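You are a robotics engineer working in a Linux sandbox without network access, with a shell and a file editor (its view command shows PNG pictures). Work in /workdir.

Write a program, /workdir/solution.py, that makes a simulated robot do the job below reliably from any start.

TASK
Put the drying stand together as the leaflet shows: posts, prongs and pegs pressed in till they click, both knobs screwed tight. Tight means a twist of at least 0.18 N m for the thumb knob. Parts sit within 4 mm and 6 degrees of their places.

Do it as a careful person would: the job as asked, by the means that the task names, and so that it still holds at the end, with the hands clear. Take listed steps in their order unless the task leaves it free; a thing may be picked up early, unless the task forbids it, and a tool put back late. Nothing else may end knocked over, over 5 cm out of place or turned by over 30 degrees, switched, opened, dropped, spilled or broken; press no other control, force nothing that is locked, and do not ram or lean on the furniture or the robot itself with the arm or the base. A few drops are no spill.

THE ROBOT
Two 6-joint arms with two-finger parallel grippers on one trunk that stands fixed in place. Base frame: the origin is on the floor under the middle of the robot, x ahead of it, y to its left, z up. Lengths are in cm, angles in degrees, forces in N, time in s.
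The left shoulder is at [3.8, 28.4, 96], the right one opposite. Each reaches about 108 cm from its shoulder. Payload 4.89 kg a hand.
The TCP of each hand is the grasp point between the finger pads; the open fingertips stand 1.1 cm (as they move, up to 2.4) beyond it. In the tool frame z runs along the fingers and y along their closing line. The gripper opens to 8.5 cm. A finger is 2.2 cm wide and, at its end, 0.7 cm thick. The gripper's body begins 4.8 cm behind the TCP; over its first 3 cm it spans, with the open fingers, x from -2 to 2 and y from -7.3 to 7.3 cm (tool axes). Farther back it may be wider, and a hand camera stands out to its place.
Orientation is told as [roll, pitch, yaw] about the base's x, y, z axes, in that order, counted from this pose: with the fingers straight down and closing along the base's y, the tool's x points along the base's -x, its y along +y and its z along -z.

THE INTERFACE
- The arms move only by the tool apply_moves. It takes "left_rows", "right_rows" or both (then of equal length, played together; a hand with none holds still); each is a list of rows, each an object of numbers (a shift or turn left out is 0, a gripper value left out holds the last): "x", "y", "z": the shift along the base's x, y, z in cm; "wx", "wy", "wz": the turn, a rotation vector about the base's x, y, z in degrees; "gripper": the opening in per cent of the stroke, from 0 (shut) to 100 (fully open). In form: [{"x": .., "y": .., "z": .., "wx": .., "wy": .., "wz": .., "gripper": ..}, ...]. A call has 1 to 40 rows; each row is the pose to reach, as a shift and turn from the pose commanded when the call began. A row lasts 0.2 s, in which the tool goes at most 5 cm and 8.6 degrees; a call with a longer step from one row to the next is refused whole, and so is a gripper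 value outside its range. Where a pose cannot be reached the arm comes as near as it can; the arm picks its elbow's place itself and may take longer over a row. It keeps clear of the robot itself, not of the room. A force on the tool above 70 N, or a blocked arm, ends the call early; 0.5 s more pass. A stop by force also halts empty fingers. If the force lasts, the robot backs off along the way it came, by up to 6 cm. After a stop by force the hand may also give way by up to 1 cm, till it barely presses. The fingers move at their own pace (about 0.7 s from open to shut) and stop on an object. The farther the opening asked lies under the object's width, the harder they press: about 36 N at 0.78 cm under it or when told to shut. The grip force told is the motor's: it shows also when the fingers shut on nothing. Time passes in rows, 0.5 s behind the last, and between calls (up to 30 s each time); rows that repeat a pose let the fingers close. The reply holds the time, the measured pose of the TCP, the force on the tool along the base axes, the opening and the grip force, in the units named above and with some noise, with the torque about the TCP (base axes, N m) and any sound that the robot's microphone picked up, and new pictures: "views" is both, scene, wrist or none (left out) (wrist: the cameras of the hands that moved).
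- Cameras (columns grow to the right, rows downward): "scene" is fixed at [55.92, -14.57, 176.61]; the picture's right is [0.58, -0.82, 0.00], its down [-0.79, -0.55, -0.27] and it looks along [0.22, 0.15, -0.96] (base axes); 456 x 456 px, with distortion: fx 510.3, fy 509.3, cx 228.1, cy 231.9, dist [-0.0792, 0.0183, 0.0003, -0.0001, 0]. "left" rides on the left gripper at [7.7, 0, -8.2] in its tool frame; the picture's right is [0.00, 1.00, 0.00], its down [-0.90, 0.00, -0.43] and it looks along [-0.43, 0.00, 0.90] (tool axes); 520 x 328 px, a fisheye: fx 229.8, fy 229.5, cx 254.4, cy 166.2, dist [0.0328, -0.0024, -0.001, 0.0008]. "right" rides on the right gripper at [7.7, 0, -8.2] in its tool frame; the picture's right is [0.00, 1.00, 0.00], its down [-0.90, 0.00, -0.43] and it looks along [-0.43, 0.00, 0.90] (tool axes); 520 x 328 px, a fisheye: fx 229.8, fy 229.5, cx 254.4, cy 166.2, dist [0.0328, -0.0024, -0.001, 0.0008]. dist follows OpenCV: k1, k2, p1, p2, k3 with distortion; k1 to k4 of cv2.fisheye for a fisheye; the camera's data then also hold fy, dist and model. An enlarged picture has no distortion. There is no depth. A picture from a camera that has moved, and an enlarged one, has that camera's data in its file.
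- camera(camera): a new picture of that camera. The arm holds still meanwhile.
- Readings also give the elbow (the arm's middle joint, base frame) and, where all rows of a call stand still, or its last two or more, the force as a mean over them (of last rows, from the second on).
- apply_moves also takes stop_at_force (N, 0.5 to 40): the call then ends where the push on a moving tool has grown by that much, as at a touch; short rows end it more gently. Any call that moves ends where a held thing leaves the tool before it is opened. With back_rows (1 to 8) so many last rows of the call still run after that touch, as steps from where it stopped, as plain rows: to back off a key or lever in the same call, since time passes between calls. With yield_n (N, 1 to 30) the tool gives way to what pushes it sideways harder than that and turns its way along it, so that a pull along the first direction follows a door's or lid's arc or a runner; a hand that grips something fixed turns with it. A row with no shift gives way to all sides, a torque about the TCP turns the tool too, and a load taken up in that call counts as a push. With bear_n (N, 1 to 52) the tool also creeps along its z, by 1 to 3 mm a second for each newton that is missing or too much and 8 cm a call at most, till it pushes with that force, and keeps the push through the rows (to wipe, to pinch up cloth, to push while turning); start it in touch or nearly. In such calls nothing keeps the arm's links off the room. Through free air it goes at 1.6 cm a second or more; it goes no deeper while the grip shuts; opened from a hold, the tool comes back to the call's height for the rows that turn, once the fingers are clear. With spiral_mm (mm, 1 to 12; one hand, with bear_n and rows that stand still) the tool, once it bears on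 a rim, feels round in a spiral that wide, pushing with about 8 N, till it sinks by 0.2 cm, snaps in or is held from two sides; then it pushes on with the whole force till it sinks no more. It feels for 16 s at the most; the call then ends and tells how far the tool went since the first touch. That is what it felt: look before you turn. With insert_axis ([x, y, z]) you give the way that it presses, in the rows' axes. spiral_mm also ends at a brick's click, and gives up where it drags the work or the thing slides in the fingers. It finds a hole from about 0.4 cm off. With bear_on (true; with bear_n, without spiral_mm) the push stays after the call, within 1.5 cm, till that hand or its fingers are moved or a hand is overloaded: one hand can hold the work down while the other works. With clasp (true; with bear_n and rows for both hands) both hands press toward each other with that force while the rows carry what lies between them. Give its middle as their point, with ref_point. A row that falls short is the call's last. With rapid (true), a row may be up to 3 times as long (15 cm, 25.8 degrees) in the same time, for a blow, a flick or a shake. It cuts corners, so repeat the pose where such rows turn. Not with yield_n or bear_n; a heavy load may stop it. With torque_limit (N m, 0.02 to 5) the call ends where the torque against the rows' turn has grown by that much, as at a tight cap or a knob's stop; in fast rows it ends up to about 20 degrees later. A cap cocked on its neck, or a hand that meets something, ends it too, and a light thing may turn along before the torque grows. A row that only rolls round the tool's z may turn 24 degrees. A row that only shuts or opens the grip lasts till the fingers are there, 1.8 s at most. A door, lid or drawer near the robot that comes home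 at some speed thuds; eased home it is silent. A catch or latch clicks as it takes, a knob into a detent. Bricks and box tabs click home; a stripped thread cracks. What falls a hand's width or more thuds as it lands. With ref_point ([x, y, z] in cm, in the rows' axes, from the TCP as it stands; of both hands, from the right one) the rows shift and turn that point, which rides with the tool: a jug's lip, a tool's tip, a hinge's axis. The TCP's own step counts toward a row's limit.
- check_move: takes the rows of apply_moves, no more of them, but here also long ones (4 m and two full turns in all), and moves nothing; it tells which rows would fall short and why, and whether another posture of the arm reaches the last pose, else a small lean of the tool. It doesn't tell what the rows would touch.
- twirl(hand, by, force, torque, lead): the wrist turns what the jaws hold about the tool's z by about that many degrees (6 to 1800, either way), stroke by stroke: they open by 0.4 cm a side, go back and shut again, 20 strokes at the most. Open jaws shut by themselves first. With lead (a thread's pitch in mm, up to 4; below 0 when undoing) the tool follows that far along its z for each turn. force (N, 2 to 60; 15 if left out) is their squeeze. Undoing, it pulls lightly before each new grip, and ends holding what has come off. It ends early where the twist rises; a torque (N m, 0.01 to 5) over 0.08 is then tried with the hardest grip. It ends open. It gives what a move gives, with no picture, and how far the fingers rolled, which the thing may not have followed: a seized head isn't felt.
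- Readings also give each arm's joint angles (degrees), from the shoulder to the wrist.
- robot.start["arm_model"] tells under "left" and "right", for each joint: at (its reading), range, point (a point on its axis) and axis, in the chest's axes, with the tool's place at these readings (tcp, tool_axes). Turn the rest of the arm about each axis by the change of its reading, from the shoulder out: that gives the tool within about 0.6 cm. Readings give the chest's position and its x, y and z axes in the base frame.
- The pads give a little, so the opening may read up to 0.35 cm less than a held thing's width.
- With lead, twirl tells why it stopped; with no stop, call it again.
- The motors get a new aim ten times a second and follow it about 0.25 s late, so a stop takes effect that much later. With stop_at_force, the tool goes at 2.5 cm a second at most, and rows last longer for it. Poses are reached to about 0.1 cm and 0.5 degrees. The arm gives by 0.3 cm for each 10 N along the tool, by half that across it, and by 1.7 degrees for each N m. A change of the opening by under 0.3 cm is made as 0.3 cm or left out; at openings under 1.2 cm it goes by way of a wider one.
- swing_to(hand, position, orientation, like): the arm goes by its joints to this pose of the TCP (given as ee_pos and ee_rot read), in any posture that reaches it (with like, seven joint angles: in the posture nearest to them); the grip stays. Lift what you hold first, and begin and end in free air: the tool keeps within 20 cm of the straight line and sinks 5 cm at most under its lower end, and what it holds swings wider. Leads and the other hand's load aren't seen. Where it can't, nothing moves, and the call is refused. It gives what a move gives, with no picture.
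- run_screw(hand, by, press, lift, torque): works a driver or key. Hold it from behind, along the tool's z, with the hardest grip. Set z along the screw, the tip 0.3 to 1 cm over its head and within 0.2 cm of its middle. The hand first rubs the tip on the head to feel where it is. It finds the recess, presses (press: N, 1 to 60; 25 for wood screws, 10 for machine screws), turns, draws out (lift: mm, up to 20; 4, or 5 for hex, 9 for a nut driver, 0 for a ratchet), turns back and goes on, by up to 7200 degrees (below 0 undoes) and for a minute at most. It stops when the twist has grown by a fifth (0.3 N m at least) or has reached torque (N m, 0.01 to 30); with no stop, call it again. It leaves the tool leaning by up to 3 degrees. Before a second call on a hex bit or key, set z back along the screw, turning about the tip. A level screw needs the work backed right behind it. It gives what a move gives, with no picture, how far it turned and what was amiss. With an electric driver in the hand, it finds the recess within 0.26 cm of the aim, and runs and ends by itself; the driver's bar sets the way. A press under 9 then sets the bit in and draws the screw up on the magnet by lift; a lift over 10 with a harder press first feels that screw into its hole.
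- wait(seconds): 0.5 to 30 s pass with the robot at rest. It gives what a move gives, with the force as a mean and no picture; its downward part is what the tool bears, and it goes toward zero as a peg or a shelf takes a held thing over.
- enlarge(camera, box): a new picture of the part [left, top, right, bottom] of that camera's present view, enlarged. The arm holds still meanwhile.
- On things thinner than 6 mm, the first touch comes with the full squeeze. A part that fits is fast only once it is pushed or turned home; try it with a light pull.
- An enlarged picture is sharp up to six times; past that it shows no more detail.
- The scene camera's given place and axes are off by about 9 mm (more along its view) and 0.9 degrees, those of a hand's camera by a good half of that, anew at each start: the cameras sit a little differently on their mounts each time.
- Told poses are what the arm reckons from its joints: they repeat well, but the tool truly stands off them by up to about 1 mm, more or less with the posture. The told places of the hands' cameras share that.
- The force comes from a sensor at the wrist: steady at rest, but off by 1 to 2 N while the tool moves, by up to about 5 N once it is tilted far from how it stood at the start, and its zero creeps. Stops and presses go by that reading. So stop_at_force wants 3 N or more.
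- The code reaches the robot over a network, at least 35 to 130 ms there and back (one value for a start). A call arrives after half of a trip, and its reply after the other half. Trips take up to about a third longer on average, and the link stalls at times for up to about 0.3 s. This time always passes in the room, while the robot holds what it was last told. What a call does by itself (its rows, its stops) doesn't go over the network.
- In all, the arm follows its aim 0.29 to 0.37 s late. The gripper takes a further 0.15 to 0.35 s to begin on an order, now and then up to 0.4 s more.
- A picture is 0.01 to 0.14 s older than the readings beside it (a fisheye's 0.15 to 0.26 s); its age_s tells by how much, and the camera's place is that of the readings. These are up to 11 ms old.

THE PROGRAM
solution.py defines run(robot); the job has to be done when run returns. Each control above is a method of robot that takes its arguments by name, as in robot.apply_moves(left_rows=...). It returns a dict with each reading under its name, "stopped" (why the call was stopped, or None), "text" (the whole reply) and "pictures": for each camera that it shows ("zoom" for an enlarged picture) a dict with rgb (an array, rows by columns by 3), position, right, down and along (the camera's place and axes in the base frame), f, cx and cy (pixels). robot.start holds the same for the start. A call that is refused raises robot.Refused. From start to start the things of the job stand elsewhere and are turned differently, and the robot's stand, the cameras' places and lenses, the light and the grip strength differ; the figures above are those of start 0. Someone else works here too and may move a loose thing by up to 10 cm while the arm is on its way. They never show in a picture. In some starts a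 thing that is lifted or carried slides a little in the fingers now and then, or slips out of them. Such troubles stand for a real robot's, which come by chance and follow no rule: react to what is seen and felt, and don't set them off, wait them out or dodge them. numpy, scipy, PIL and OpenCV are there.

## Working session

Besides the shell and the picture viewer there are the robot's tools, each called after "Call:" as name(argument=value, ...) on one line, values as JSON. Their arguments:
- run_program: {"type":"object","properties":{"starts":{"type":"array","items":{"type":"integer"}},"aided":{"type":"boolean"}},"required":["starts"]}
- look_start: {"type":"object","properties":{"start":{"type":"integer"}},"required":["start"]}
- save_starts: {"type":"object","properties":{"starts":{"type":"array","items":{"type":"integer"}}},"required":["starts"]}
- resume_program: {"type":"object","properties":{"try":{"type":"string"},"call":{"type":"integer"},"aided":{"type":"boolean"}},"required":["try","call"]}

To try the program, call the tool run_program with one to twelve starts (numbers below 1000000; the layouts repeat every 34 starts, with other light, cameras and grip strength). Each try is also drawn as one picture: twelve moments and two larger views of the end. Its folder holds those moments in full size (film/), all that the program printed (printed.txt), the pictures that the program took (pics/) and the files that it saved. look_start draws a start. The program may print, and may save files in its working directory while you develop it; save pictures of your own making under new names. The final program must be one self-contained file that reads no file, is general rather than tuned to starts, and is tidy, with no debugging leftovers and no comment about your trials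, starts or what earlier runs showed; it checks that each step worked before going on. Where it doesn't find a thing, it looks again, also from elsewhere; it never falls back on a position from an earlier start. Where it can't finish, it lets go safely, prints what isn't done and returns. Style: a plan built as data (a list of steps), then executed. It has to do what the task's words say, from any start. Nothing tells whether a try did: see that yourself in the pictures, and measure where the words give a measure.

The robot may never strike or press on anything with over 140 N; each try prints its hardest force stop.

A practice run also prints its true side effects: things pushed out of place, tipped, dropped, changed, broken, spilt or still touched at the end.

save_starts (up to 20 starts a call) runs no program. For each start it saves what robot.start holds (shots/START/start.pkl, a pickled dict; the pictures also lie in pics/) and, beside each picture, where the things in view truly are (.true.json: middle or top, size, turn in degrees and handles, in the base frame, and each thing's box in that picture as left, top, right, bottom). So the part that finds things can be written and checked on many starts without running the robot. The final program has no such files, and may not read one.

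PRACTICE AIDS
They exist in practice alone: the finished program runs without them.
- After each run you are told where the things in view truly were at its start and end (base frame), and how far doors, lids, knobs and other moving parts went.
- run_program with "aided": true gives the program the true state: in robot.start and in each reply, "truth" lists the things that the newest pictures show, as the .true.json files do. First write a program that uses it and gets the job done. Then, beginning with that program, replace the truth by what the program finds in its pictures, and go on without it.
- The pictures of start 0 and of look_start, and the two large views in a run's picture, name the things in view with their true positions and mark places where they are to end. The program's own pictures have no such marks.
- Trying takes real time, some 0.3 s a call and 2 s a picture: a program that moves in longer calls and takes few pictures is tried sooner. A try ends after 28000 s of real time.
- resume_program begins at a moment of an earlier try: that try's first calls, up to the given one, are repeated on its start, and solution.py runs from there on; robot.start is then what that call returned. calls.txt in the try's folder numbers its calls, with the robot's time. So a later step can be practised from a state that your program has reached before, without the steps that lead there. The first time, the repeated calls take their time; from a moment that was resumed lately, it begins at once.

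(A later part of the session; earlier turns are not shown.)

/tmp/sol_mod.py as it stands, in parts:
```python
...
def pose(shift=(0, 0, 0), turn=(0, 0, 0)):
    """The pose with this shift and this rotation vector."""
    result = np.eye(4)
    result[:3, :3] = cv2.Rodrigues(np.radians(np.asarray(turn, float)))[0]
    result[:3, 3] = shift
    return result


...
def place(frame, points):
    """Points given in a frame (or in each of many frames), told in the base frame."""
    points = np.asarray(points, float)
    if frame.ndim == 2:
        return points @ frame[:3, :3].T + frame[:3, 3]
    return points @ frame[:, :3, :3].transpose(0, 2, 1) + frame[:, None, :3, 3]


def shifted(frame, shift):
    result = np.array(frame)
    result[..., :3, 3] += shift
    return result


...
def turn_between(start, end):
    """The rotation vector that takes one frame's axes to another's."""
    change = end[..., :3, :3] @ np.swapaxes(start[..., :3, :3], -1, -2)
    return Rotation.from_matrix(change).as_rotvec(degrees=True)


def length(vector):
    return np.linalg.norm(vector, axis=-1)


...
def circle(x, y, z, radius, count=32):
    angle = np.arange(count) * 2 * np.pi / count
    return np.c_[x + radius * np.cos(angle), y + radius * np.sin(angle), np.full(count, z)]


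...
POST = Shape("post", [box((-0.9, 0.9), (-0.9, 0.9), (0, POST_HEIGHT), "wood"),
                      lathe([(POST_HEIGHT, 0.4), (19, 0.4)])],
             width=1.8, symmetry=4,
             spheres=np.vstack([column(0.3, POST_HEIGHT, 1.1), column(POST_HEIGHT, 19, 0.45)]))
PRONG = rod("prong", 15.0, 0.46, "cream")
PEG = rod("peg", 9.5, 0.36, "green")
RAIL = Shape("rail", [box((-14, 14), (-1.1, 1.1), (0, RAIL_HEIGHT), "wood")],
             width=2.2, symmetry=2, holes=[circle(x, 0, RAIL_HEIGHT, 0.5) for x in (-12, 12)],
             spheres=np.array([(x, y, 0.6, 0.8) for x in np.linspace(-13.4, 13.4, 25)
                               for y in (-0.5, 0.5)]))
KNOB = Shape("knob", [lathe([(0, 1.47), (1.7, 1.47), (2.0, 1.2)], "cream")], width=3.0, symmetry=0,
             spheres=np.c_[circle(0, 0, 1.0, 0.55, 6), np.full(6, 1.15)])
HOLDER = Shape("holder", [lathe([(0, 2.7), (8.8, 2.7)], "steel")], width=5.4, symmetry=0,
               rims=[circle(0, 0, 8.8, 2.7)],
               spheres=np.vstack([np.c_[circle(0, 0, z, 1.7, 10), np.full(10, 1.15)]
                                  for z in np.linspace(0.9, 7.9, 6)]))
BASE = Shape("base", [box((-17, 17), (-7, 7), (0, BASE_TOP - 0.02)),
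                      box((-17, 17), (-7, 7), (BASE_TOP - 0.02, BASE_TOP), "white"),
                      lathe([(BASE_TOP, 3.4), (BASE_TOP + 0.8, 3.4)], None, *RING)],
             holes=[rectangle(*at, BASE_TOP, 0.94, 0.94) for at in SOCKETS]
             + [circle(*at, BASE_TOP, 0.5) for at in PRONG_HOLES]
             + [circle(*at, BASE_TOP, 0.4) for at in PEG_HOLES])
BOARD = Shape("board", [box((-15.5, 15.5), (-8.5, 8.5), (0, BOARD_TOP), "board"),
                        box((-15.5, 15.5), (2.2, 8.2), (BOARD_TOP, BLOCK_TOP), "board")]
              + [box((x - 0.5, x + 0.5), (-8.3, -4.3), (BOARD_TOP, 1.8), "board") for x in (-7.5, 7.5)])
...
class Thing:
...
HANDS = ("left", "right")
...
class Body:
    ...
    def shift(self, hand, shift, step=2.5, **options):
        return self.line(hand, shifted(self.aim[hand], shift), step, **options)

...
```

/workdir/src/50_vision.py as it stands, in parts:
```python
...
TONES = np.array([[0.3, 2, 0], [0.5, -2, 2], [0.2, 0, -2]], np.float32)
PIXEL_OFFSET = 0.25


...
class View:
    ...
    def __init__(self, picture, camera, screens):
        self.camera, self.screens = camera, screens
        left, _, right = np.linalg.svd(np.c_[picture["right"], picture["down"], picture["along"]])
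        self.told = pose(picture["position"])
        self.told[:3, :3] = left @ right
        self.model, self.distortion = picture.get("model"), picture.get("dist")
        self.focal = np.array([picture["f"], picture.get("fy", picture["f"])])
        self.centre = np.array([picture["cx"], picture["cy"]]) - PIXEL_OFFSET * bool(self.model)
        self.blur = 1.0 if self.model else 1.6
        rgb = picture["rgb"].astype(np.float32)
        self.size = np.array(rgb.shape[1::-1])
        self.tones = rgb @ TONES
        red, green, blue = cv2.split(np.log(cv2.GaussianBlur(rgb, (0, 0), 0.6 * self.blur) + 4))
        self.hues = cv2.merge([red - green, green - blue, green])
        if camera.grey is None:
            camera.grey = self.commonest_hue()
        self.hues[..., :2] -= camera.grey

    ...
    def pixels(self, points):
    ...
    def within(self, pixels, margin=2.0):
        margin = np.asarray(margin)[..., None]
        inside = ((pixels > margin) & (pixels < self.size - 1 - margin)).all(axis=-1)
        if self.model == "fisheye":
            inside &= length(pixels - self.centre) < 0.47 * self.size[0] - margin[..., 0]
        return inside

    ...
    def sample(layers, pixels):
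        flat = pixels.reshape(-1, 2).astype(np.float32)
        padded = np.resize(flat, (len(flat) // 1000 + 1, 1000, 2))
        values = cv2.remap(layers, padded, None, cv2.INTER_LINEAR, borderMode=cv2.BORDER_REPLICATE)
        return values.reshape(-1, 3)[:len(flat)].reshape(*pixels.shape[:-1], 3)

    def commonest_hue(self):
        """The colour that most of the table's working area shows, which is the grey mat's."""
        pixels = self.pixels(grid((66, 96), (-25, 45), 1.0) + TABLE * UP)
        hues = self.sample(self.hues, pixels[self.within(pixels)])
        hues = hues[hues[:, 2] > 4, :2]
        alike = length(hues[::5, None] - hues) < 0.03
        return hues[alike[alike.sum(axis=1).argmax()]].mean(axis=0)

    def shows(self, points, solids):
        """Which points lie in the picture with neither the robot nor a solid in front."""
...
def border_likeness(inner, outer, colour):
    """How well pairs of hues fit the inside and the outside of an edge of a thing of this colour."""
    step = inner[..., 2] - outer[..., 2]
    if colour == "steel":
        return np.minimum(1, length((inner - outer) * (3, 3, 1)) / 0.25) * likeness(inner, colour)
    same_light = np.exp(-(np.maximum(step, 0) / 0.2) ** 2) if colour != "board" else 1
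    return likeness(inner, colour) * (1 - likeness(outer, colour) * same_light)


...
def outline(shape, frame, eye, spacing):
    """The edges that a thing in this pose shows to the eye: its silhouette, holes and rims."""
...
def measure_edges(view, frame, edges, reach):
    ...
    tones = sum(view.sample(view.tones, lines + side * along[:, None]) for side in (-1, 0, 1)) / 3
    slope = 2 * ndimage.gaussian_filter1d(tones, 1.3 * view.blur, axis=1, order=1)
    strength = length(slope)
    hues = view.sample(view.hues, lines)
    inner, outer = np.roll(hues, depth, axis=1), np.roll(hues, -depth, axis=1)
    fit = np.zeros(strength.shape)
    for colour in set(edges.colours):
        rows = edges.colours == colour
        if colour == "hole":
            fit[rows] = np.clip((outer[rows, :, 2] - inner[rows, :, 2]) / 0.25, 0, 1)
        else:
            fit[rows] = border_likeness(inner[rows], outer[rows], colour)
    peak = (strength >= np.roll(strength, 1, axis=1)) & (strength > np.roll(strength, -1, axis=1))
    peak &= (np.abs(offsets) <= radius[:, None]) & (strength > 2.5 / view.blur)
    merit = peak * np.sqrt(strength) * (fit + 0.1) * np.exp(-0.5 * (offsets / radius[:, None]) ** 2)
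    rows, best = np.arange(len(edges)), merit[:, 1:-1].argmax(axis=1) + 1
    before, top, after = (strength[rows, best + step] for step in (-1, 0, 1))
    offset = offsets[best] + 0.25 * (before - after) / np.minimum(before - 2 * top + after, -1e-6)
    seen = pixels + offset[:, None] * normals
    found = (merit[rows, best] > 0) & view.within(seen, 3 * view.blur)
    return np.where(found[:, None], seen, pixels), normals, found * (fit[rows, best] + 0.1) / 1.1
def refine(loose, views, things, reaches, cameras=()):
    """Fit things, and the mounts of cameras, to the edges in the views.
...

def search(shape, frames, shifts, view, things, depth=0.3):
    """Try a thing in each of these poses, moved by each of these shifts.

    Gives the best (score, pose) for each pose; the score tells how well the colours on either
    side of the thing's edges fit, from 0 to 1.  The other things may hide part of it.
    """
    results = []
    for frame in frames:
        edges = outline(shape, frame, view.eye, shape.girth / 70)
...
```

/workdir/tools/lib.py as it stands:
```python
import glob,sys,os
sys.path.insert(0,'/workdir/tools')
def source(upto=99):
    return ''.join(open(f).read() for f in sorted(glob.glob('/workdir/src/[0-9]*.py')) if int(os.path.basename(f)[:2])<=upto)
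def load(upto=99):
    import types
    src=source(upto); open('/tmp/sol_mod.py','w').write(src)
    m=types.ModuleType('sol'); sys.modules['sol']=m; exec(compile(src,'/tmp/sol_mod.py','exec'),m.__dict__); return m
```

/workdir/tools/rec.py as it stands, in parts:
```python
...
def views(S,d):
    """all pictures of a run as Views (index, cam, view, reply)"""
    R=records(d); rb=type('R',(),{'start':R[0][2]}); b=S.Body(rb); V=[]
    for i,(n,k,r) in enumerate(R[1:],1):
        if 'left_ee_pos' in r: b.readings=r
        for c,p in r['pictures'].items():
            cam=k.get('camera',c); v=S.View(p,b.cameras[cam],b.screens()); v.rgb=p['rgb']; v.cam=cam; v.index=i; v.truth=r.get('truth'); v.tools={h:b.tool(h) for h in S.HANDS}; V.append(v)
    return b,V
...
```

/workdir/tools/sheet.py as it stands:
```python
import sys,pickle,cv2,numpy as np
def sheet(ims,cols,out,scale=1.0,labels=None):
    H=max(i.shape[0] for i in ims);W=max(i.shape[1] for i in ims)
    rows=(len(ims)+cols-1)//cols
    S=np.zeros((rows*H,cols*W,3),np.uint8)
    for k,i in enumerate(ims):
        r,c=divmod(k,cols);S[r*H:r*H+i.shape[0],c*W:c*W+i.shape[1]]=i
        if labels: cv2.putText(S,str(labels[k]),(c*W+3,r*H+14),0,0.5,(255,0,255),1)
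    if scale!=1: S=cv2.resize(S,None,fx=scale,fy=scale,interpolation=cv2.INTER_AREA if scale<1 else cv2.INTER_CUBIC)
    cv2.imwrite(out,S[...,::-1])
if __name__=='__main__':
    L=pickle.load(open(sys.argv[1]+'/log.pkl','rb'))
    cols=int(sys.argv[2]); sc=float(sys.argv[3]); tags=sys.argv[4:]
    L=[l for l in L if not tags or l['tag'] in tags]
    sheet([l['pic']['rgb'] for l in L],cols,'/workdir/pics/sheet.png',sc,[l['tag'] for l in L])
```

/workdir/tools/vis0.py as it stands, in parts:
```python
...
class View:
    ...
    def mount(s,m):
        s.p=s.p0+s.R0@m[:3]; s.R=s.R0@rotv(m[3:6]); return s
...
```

View /workdir/pics/sheet.png

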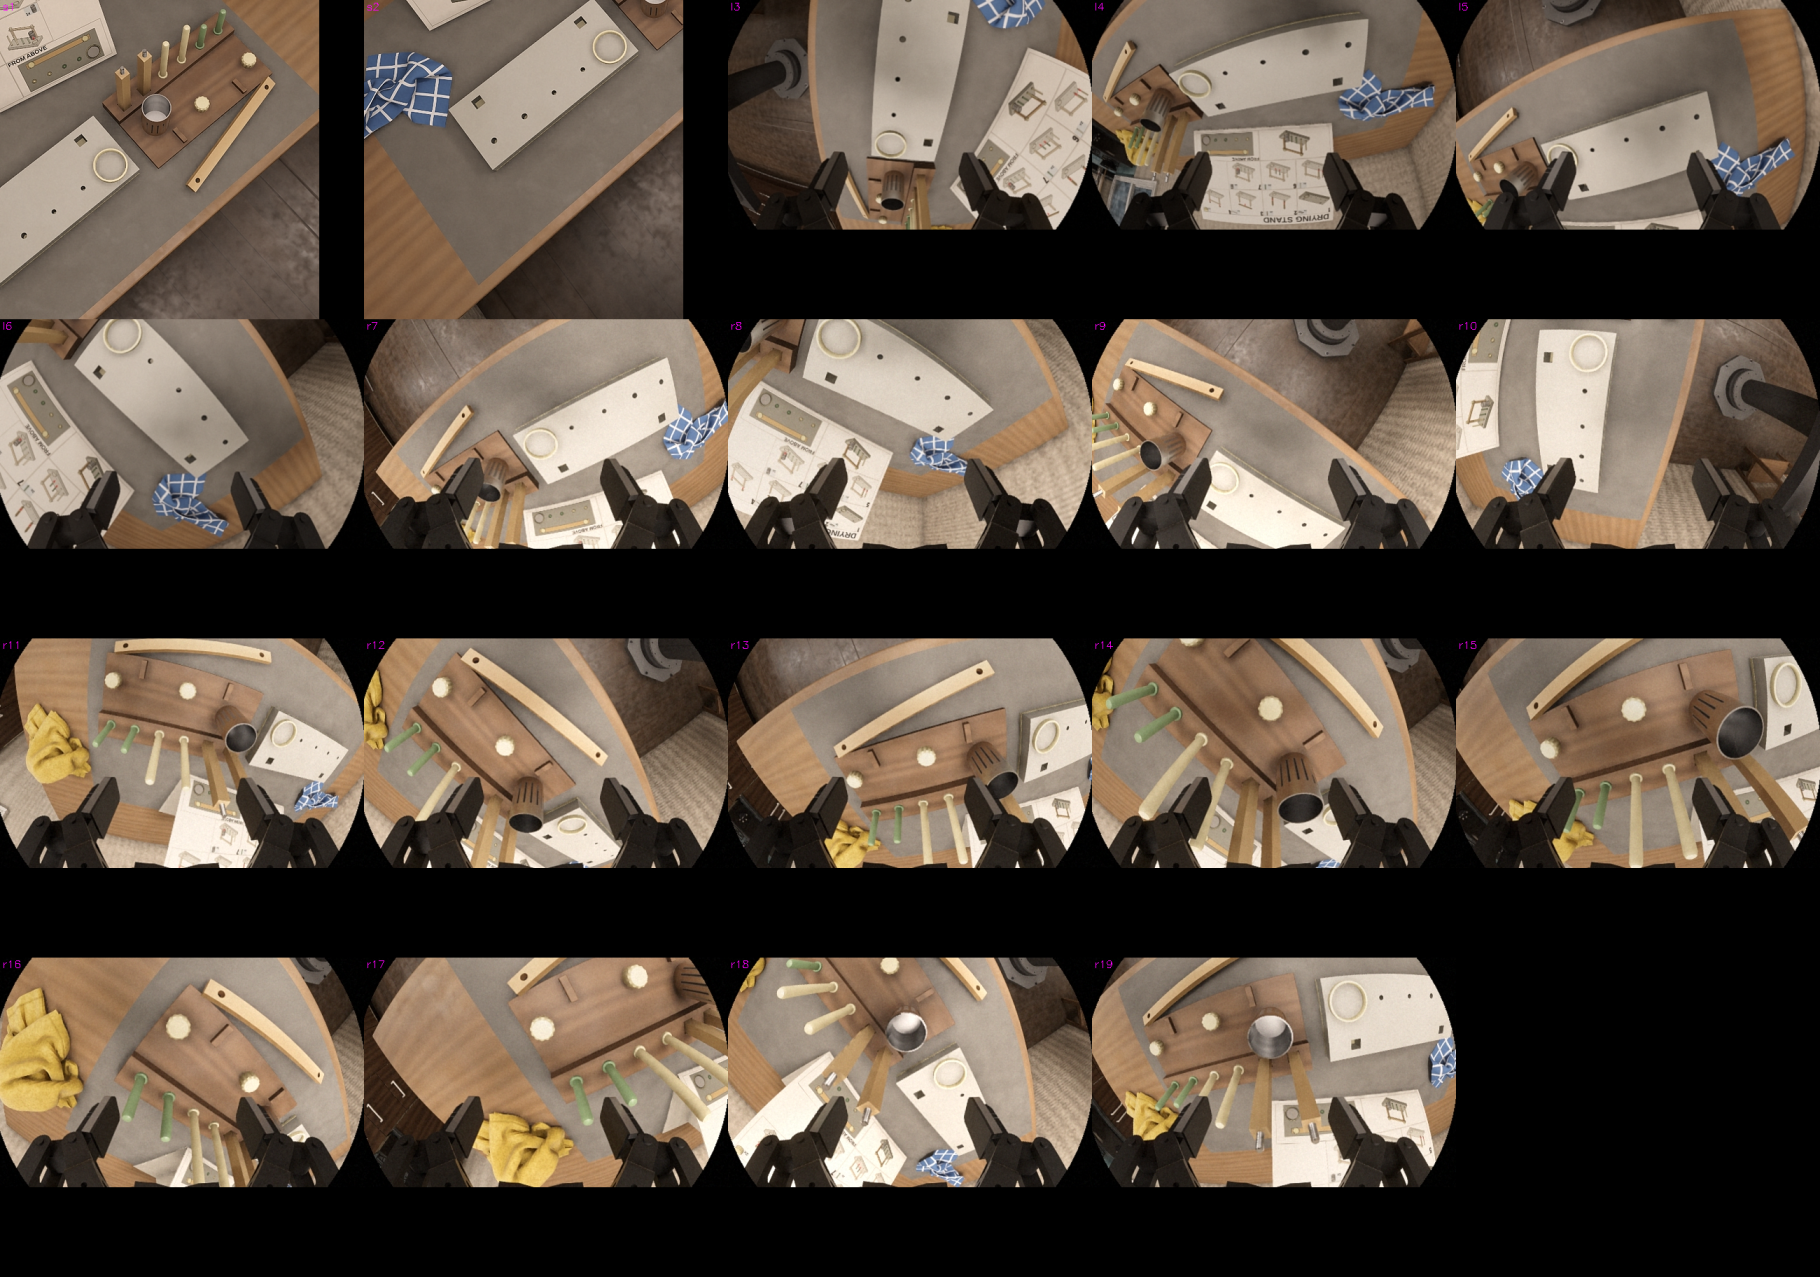

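```bash
cd /workdir; python3 - <<'EOF'
p='/workdir/src/50_vision.py'; s=open(p).read()
s=s.replace('''        red, green, blue = cv2.split(np.log(cv2.GaussianBlur(rgb, (0, 0), 0.6 * self.blur) + 4))
''','''        light = -np.log(1 - cv2.GaussianBlur(rgb, (0, 0), 0.6 * self.blur) / WHITE_LEVEL)
        red, green, blue = cv2.split(np.log(light + 0.015))
''').replace("PIXEL_OFFSET = 0.25","PIXEL_OFFSET = 0.25\nWHITE_LEVEL = 264").replace("hues[hues[:, 2] > 4, :2]","hues[hues[:, 2] > -1.4, :2]")
a=s.index("def search(")
s=s[:a]+'''def scores_in(view, shape, frame, shifts, things, depth, count):
    """How well the colours on either side of a thing's edges fit, from 0 to 1, for each shift.

    Edges that cannot be seen count as a poor fit.
    """
    edges = outline(shape, frame, view.eye, shape.girth / 60)
    edges = edges[np.unique(np.linspace(0, len(edges) - 1, count).astype(int))]
    points = place(frame, edges.points)
    across = depth * edges.outward @ frame[:3, :3].T
    spots = points + shifts[:, None]
    inner, outer = view.pixels(spots - across), view.pixels(spots + across)
    known = view.within(outer)
    if things is not None:
        known &= view.shows(points + shifts.mean(axis=0),
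                            [solid for other in things for solid in other.solids])
    inner, outer = view.sample(view.hues, inner), view.sample(view.hues, outer)
    fit = np.zeros(known.shape)
    for colour in set(edges.colours):
        some = edges.colours == colour
        fit[:, some] = border_likeness(inner[:, some], outer[:, some], colour)
    weights = np.where(known, 1, 0.3)
    return (weights * np.where(known, fit, 0.25)).sum(axis=1) / weights.sum(axis=1)


def search(shape, frames, shifts, views, depth, things=None):
    """Try a thing in these poses, each moved by these shifts; gives (score, pose), the best first.

    If the shifts are small, things may list what can hide it.
    """
    results = []
    for frame in frames:
        alive = shifts
        for count, survivors in ((12, 200), (90, 1))[len(shifts) < 400:]:
            scores = np.mean([scores_in(view, shape, frame, alive, things, depth, count)
                              for view in views], axis=0)
            alive = alive[np.argsort(-scores)[:survivors]]
        results.append((scores.max(), shifted(frame, alive[0])))
    return sorted(results, key=lambda result: -result[0])

'''
s=s.replace('''        if colour == "hole":
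            fit[rows] = np.clip((outer[rows, :, 2] - inner[rows, :, 2]) / 0.25, 0, 1)
        else:
            fit[rows] = border_likeness(inner[rows], outer[rows], colour)
''','''        fit[rows] = border_likeness(inner[rows], outer[rows], colour)
''').replace('''    if colour == "steel":
''','''    if colour == "hole":
        return np.clip(-step / 0.35, 0, 1)
    if colour == "steel":
''')
open(p,'w').write(s)
EOF
cat > tools/t4.py <<'EOF'
from rec import *
import time
S=load(70); globals().update({k:v for k,v in S.__dict__.items() if k[:2]!="__"})
sh={'base':BASE,'rail':RAIL,'holder':HOLDER,'post':POST,'knob':KNOB,'prong':PRONG,'peg':PEG}
def truth_things(T):
    W=[]
    for t in T:
        for k,s in sh.items():
            if t['name'].endswith(k):
                W.append(Thing(s,pose((*t['centre'][:2],t['foot_top_z'][0]),(0,0,t['yaw'])))); W[-1].t=t
    p=max((t for t in W if t.shape is POST),key=lambda t:t.pose[1,3]); by=p.pose[1,3]-12.5
    W.append(Thing(BOARD,pose((p.pose[0,3]-5.2,by,74),(0,0,-90)))); return W
def calibrated(s):
    b,V=views(S,f'/workdir/runs/015_start{s}'); W=truth_things(V[0].truth); B=[t for t in W if t.shape is BASE][0]; t0=time.time()
    B.true=B.pose
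    refine({B:(.1,.1,.03,.05,.05,.5)},V[3:11],W,(1.0,.6,.3,.15),[b.cameras[h] for h in HANDS])
    q=refine({B:(.1,.1,.03,.05,.05,.5)},V[3:11],W,(.12,),[b.cameras[h] for h in HANDS])
    return b,V,W,B,q,time.time()-t0
if __name__=='__main__':
  out={}
  for s in (1,2,4,6,8,10,13,15,17,22):
    b,V,W,B,q,dt=calibrated(s)
    print(s,(B.pose[:3,3]-B.true[:3,3]).round(2),turn_between(B.true,B.pose).round(2),'q %.2f'%q[B],b.cameras['left'].mount.round(2),b.cameras['right'].mount.round(2),'%.1fs'%dt)
    g=lambda xs,ys,z:np.array([(x,y,z) for x in xs for y in ys])
    pts={'base':g(np.linspace(-10,8,9),[1,2],3.5),'board':np.vstack([g(np.linspace(-14,14,9),[-3,-1,1],.8)]),'rail':g(np.linspace(-9,9,9),[0],1.2),'knob':np.vstack([g([-.6,.6],[-.6,.6],2),circle(0,0,1,1.5,8)]),
         'post':np.vstack([circle(0,0,z,.9,4) for z in(4,8,13)]),'prong':np.vstack([circle(0,0,z,.3,4) for z in(5,8,13)]),'peg':np.vstack([circle(0,0,z,.3,4) for z in(4,6,8)])}
    for v in V[3:]:
        for t in W:
            if t.shape.name in pts and not getattr(t,'t',{}).get('tilt'):
                X=place(t.pose,pts[t.shape.name]); X=X[v.shows(X,[x for o in W if o is not t or t.shape.name in('knob','post','board') for x in o.solids])&(length(X-v.eye)<32)]
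                out.setdefault(t.shape.name,[]).append(v.sample(v.hues,v.pixels(X)))
        for n,X in (('table',g([66,72,80],W[-1].pose[1,3]-np.array([26,29,32]),74)),('mat',g([65,66],W[-1].pose[1,3]+np.array([14,16]),74))):
            X=X[v.shows(X,[x for o in W for x in o.solids])]; out.setdefault(n,[]).append(v.sample(v.hues,v.pixels(X)))
  for k,x in out.items():
    x=np.vstack(x); m=np.median(x,0); x=x[length(x[:,:2]-m[:2])<.2]; u,sv,vt=np.linalg.svd(x[:,:2]-x[:,:2].mean(0),full_matrices=False); t=(x[:,:2]-m[:2])@vt.T
    print('%6s'%k,len(x),m.round(3),'ends',(m[:2]+np.percentile(t[:,0],5)*vt[0]).round(3),(m[:2]+np.percentile(t[:,0],95)*vt[0]).round(3),'perp',np.percentile(t[:,1],[5,95]).round(3))
EOF
cd tools; python3 t4.py
```

```text
1 [ 0.01  0.04 -0.01] [ 0.04 -0.07 -0.59] q 0.88 [ 0.09  0.1   0.33  0.25  0.19 -0.08] [ 0.55  0.15 -0.2   0.56 -0.13  0.29] 0.5s
2 [-0.17 -0.11 -0.08] [ 0.04 -0.02  0.31] q 0.89 [-0.01 -0.19 -0.25  0.28 -0.01  0.01] [ 0.18 -0.06 -0.71 -0.23 -0.13  0.19] 0.5s
4 [ 0.04  0.07 -0.08] [ 0.01 -0.    0.45] q 0.87 [-0.06 -0.18 -1.25  0.05  0.01  0.04] [ 0.66  0.35 -0.75 -0.38  0.29  0.24] 0.5s
6 [ 0.05  0.03 -0.06] [-0.04  0.   -0.38] q 0.80 [ 0.22  0.08 -0.1  -0.38  0.32 -0.81] [ 0.32 -0.22 -0.37 -0.29 -0.19  0.12] 0.5s
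8 [-0.05  0.02 -0.13] [ 0.05 -0.01  0.04] q 0.95 [-0.26  0.44 -0.85  0.54 -0.25  0.47] [-0.2   0.01  0.62 -0.08 -0.45  0.52] 0.5s
10 [ 0.11 -0.02 -0.05] [-0.01  0.03 -0.27] q 0.83 [ 0.1  -0.26  0.39 -0.19  0.84 -0.64] [ 0.17  0.75  0.87 -0.02 -0.24 -0.61] 0.5s
13 [-0.08 -0.03 -0.09] [-0.13 -0.    0.23] q 0.95 [-0.11 -0.38  0.15 -0.21 -0.36  0.06] [ 0.31  0.22  0.06 -0.07 -0.86 -0.06] 0.5s
15 [ 0.14 -0.07 -0.04] [-0.02 -0.07  0.35] q 0.88 [-0.13 -0.16  0.15  0.26  0.15 -0.14] [ 0.06  0.05 -0.37 -0.02 -0.57  0.2 ] 0.5s
17 [0.17 0.04 0.01] [-0.06 -0.05  0.05] q 0.95 [-0.29 -0.49  0.45 -0.2   0.04  0.13] [ 0.62  0.3  -0.87  0.11 -0.03 -0.13] 0.5s
22 [ 0.04 -0.   -0.03] [ 0.05 -0.03  0.32] q 0.82 [-0.31  0.4   0.38  0.    0.4  -0.09] [ 0.72  0.5  -0.95  0.24 -0.02 -0.24] 0.6s
  base 960 [-0.017  0.003  0.428] ends [-0.074 -0.02 ] [0.019 0.017] perp [-0.029  0.033]
  rail 389 [0.2   0.294 0.417] ends [0.279 0.394] [0.115 0.186] perp [-0.038  0.043]
  post 695 [ 0.245  0.388 -0.404] ends [0.196 0.315] [0.292 0.457] perp [-0.046  0.03 ]
  knob 1064 [0.047 0.213 0.435] ends [0.159 0.306] [-0.061  0.123] perp [-0.093  0.094]
 prong 1699 [0.071 0.292 0.33 ] ends [0.059 0.236] [0.086 0.367] perp [-0.057  0.036]
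   peg 1592 [-0.256  0.35  -0.09 ] ends [-0.237  0.315] [-0.279  0.394] perp [-0.029  0.043]
 board 1320 [ 0.253  0.203 -0.459] ends [0.215 0.149] [0.291 0.258] perp [-0.026  0.028]
 table 454 [ 0.269  0.279 -0.167] ends [0.307 0.334] [0.204 0.182] perp [-0.031  0.022]
   mat 401 [ 0.002 -0.002 -0.043] ends [0.039 0.024] [-0.014 -0.014] perp [-0.022  0.018]
```

```bash
cd /workdir; ls; ls src tools runs | head -80; wc -l src/*
```

```text
log008.pkl
pics
runs
shots
solution.py
src
start0
tools
runs:
003_start0
004_start0
005_start0
006_start0
007_start0
008_start0
009_start0
010_start0
011_start0
012_start0
013_start0
014_start0
014_start1
015_start1
015_start10
015_start13
015_start15
015_start17
015_start2
015_start22
015_start4
015_start6
015_start8

src:
10_geometry.py
20_things.py
30_arm.py
40_planning.py
50_vision.py
60_body.py
70_cell.py
dev_rec.py
exp_core.py

tools:
ba_base.py
colstat.py
conv.py
fake.py
layouts.py
lib.py
pr.sh
reach.py
rec.py
sheet.py
t1.py
t2.py
t3.py
t4.py
vis0.py
  157 src/10_geometry.py
   97 src/20_things.py
  141 src/30_arm.py
  193 src/40_planning.py
  316 src/50_vision.py
  118 src/60_body.py
   72 src/70_cell.py
   22 src/dev_rec.py
   55 src/exp_core.py
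 1171 total
```

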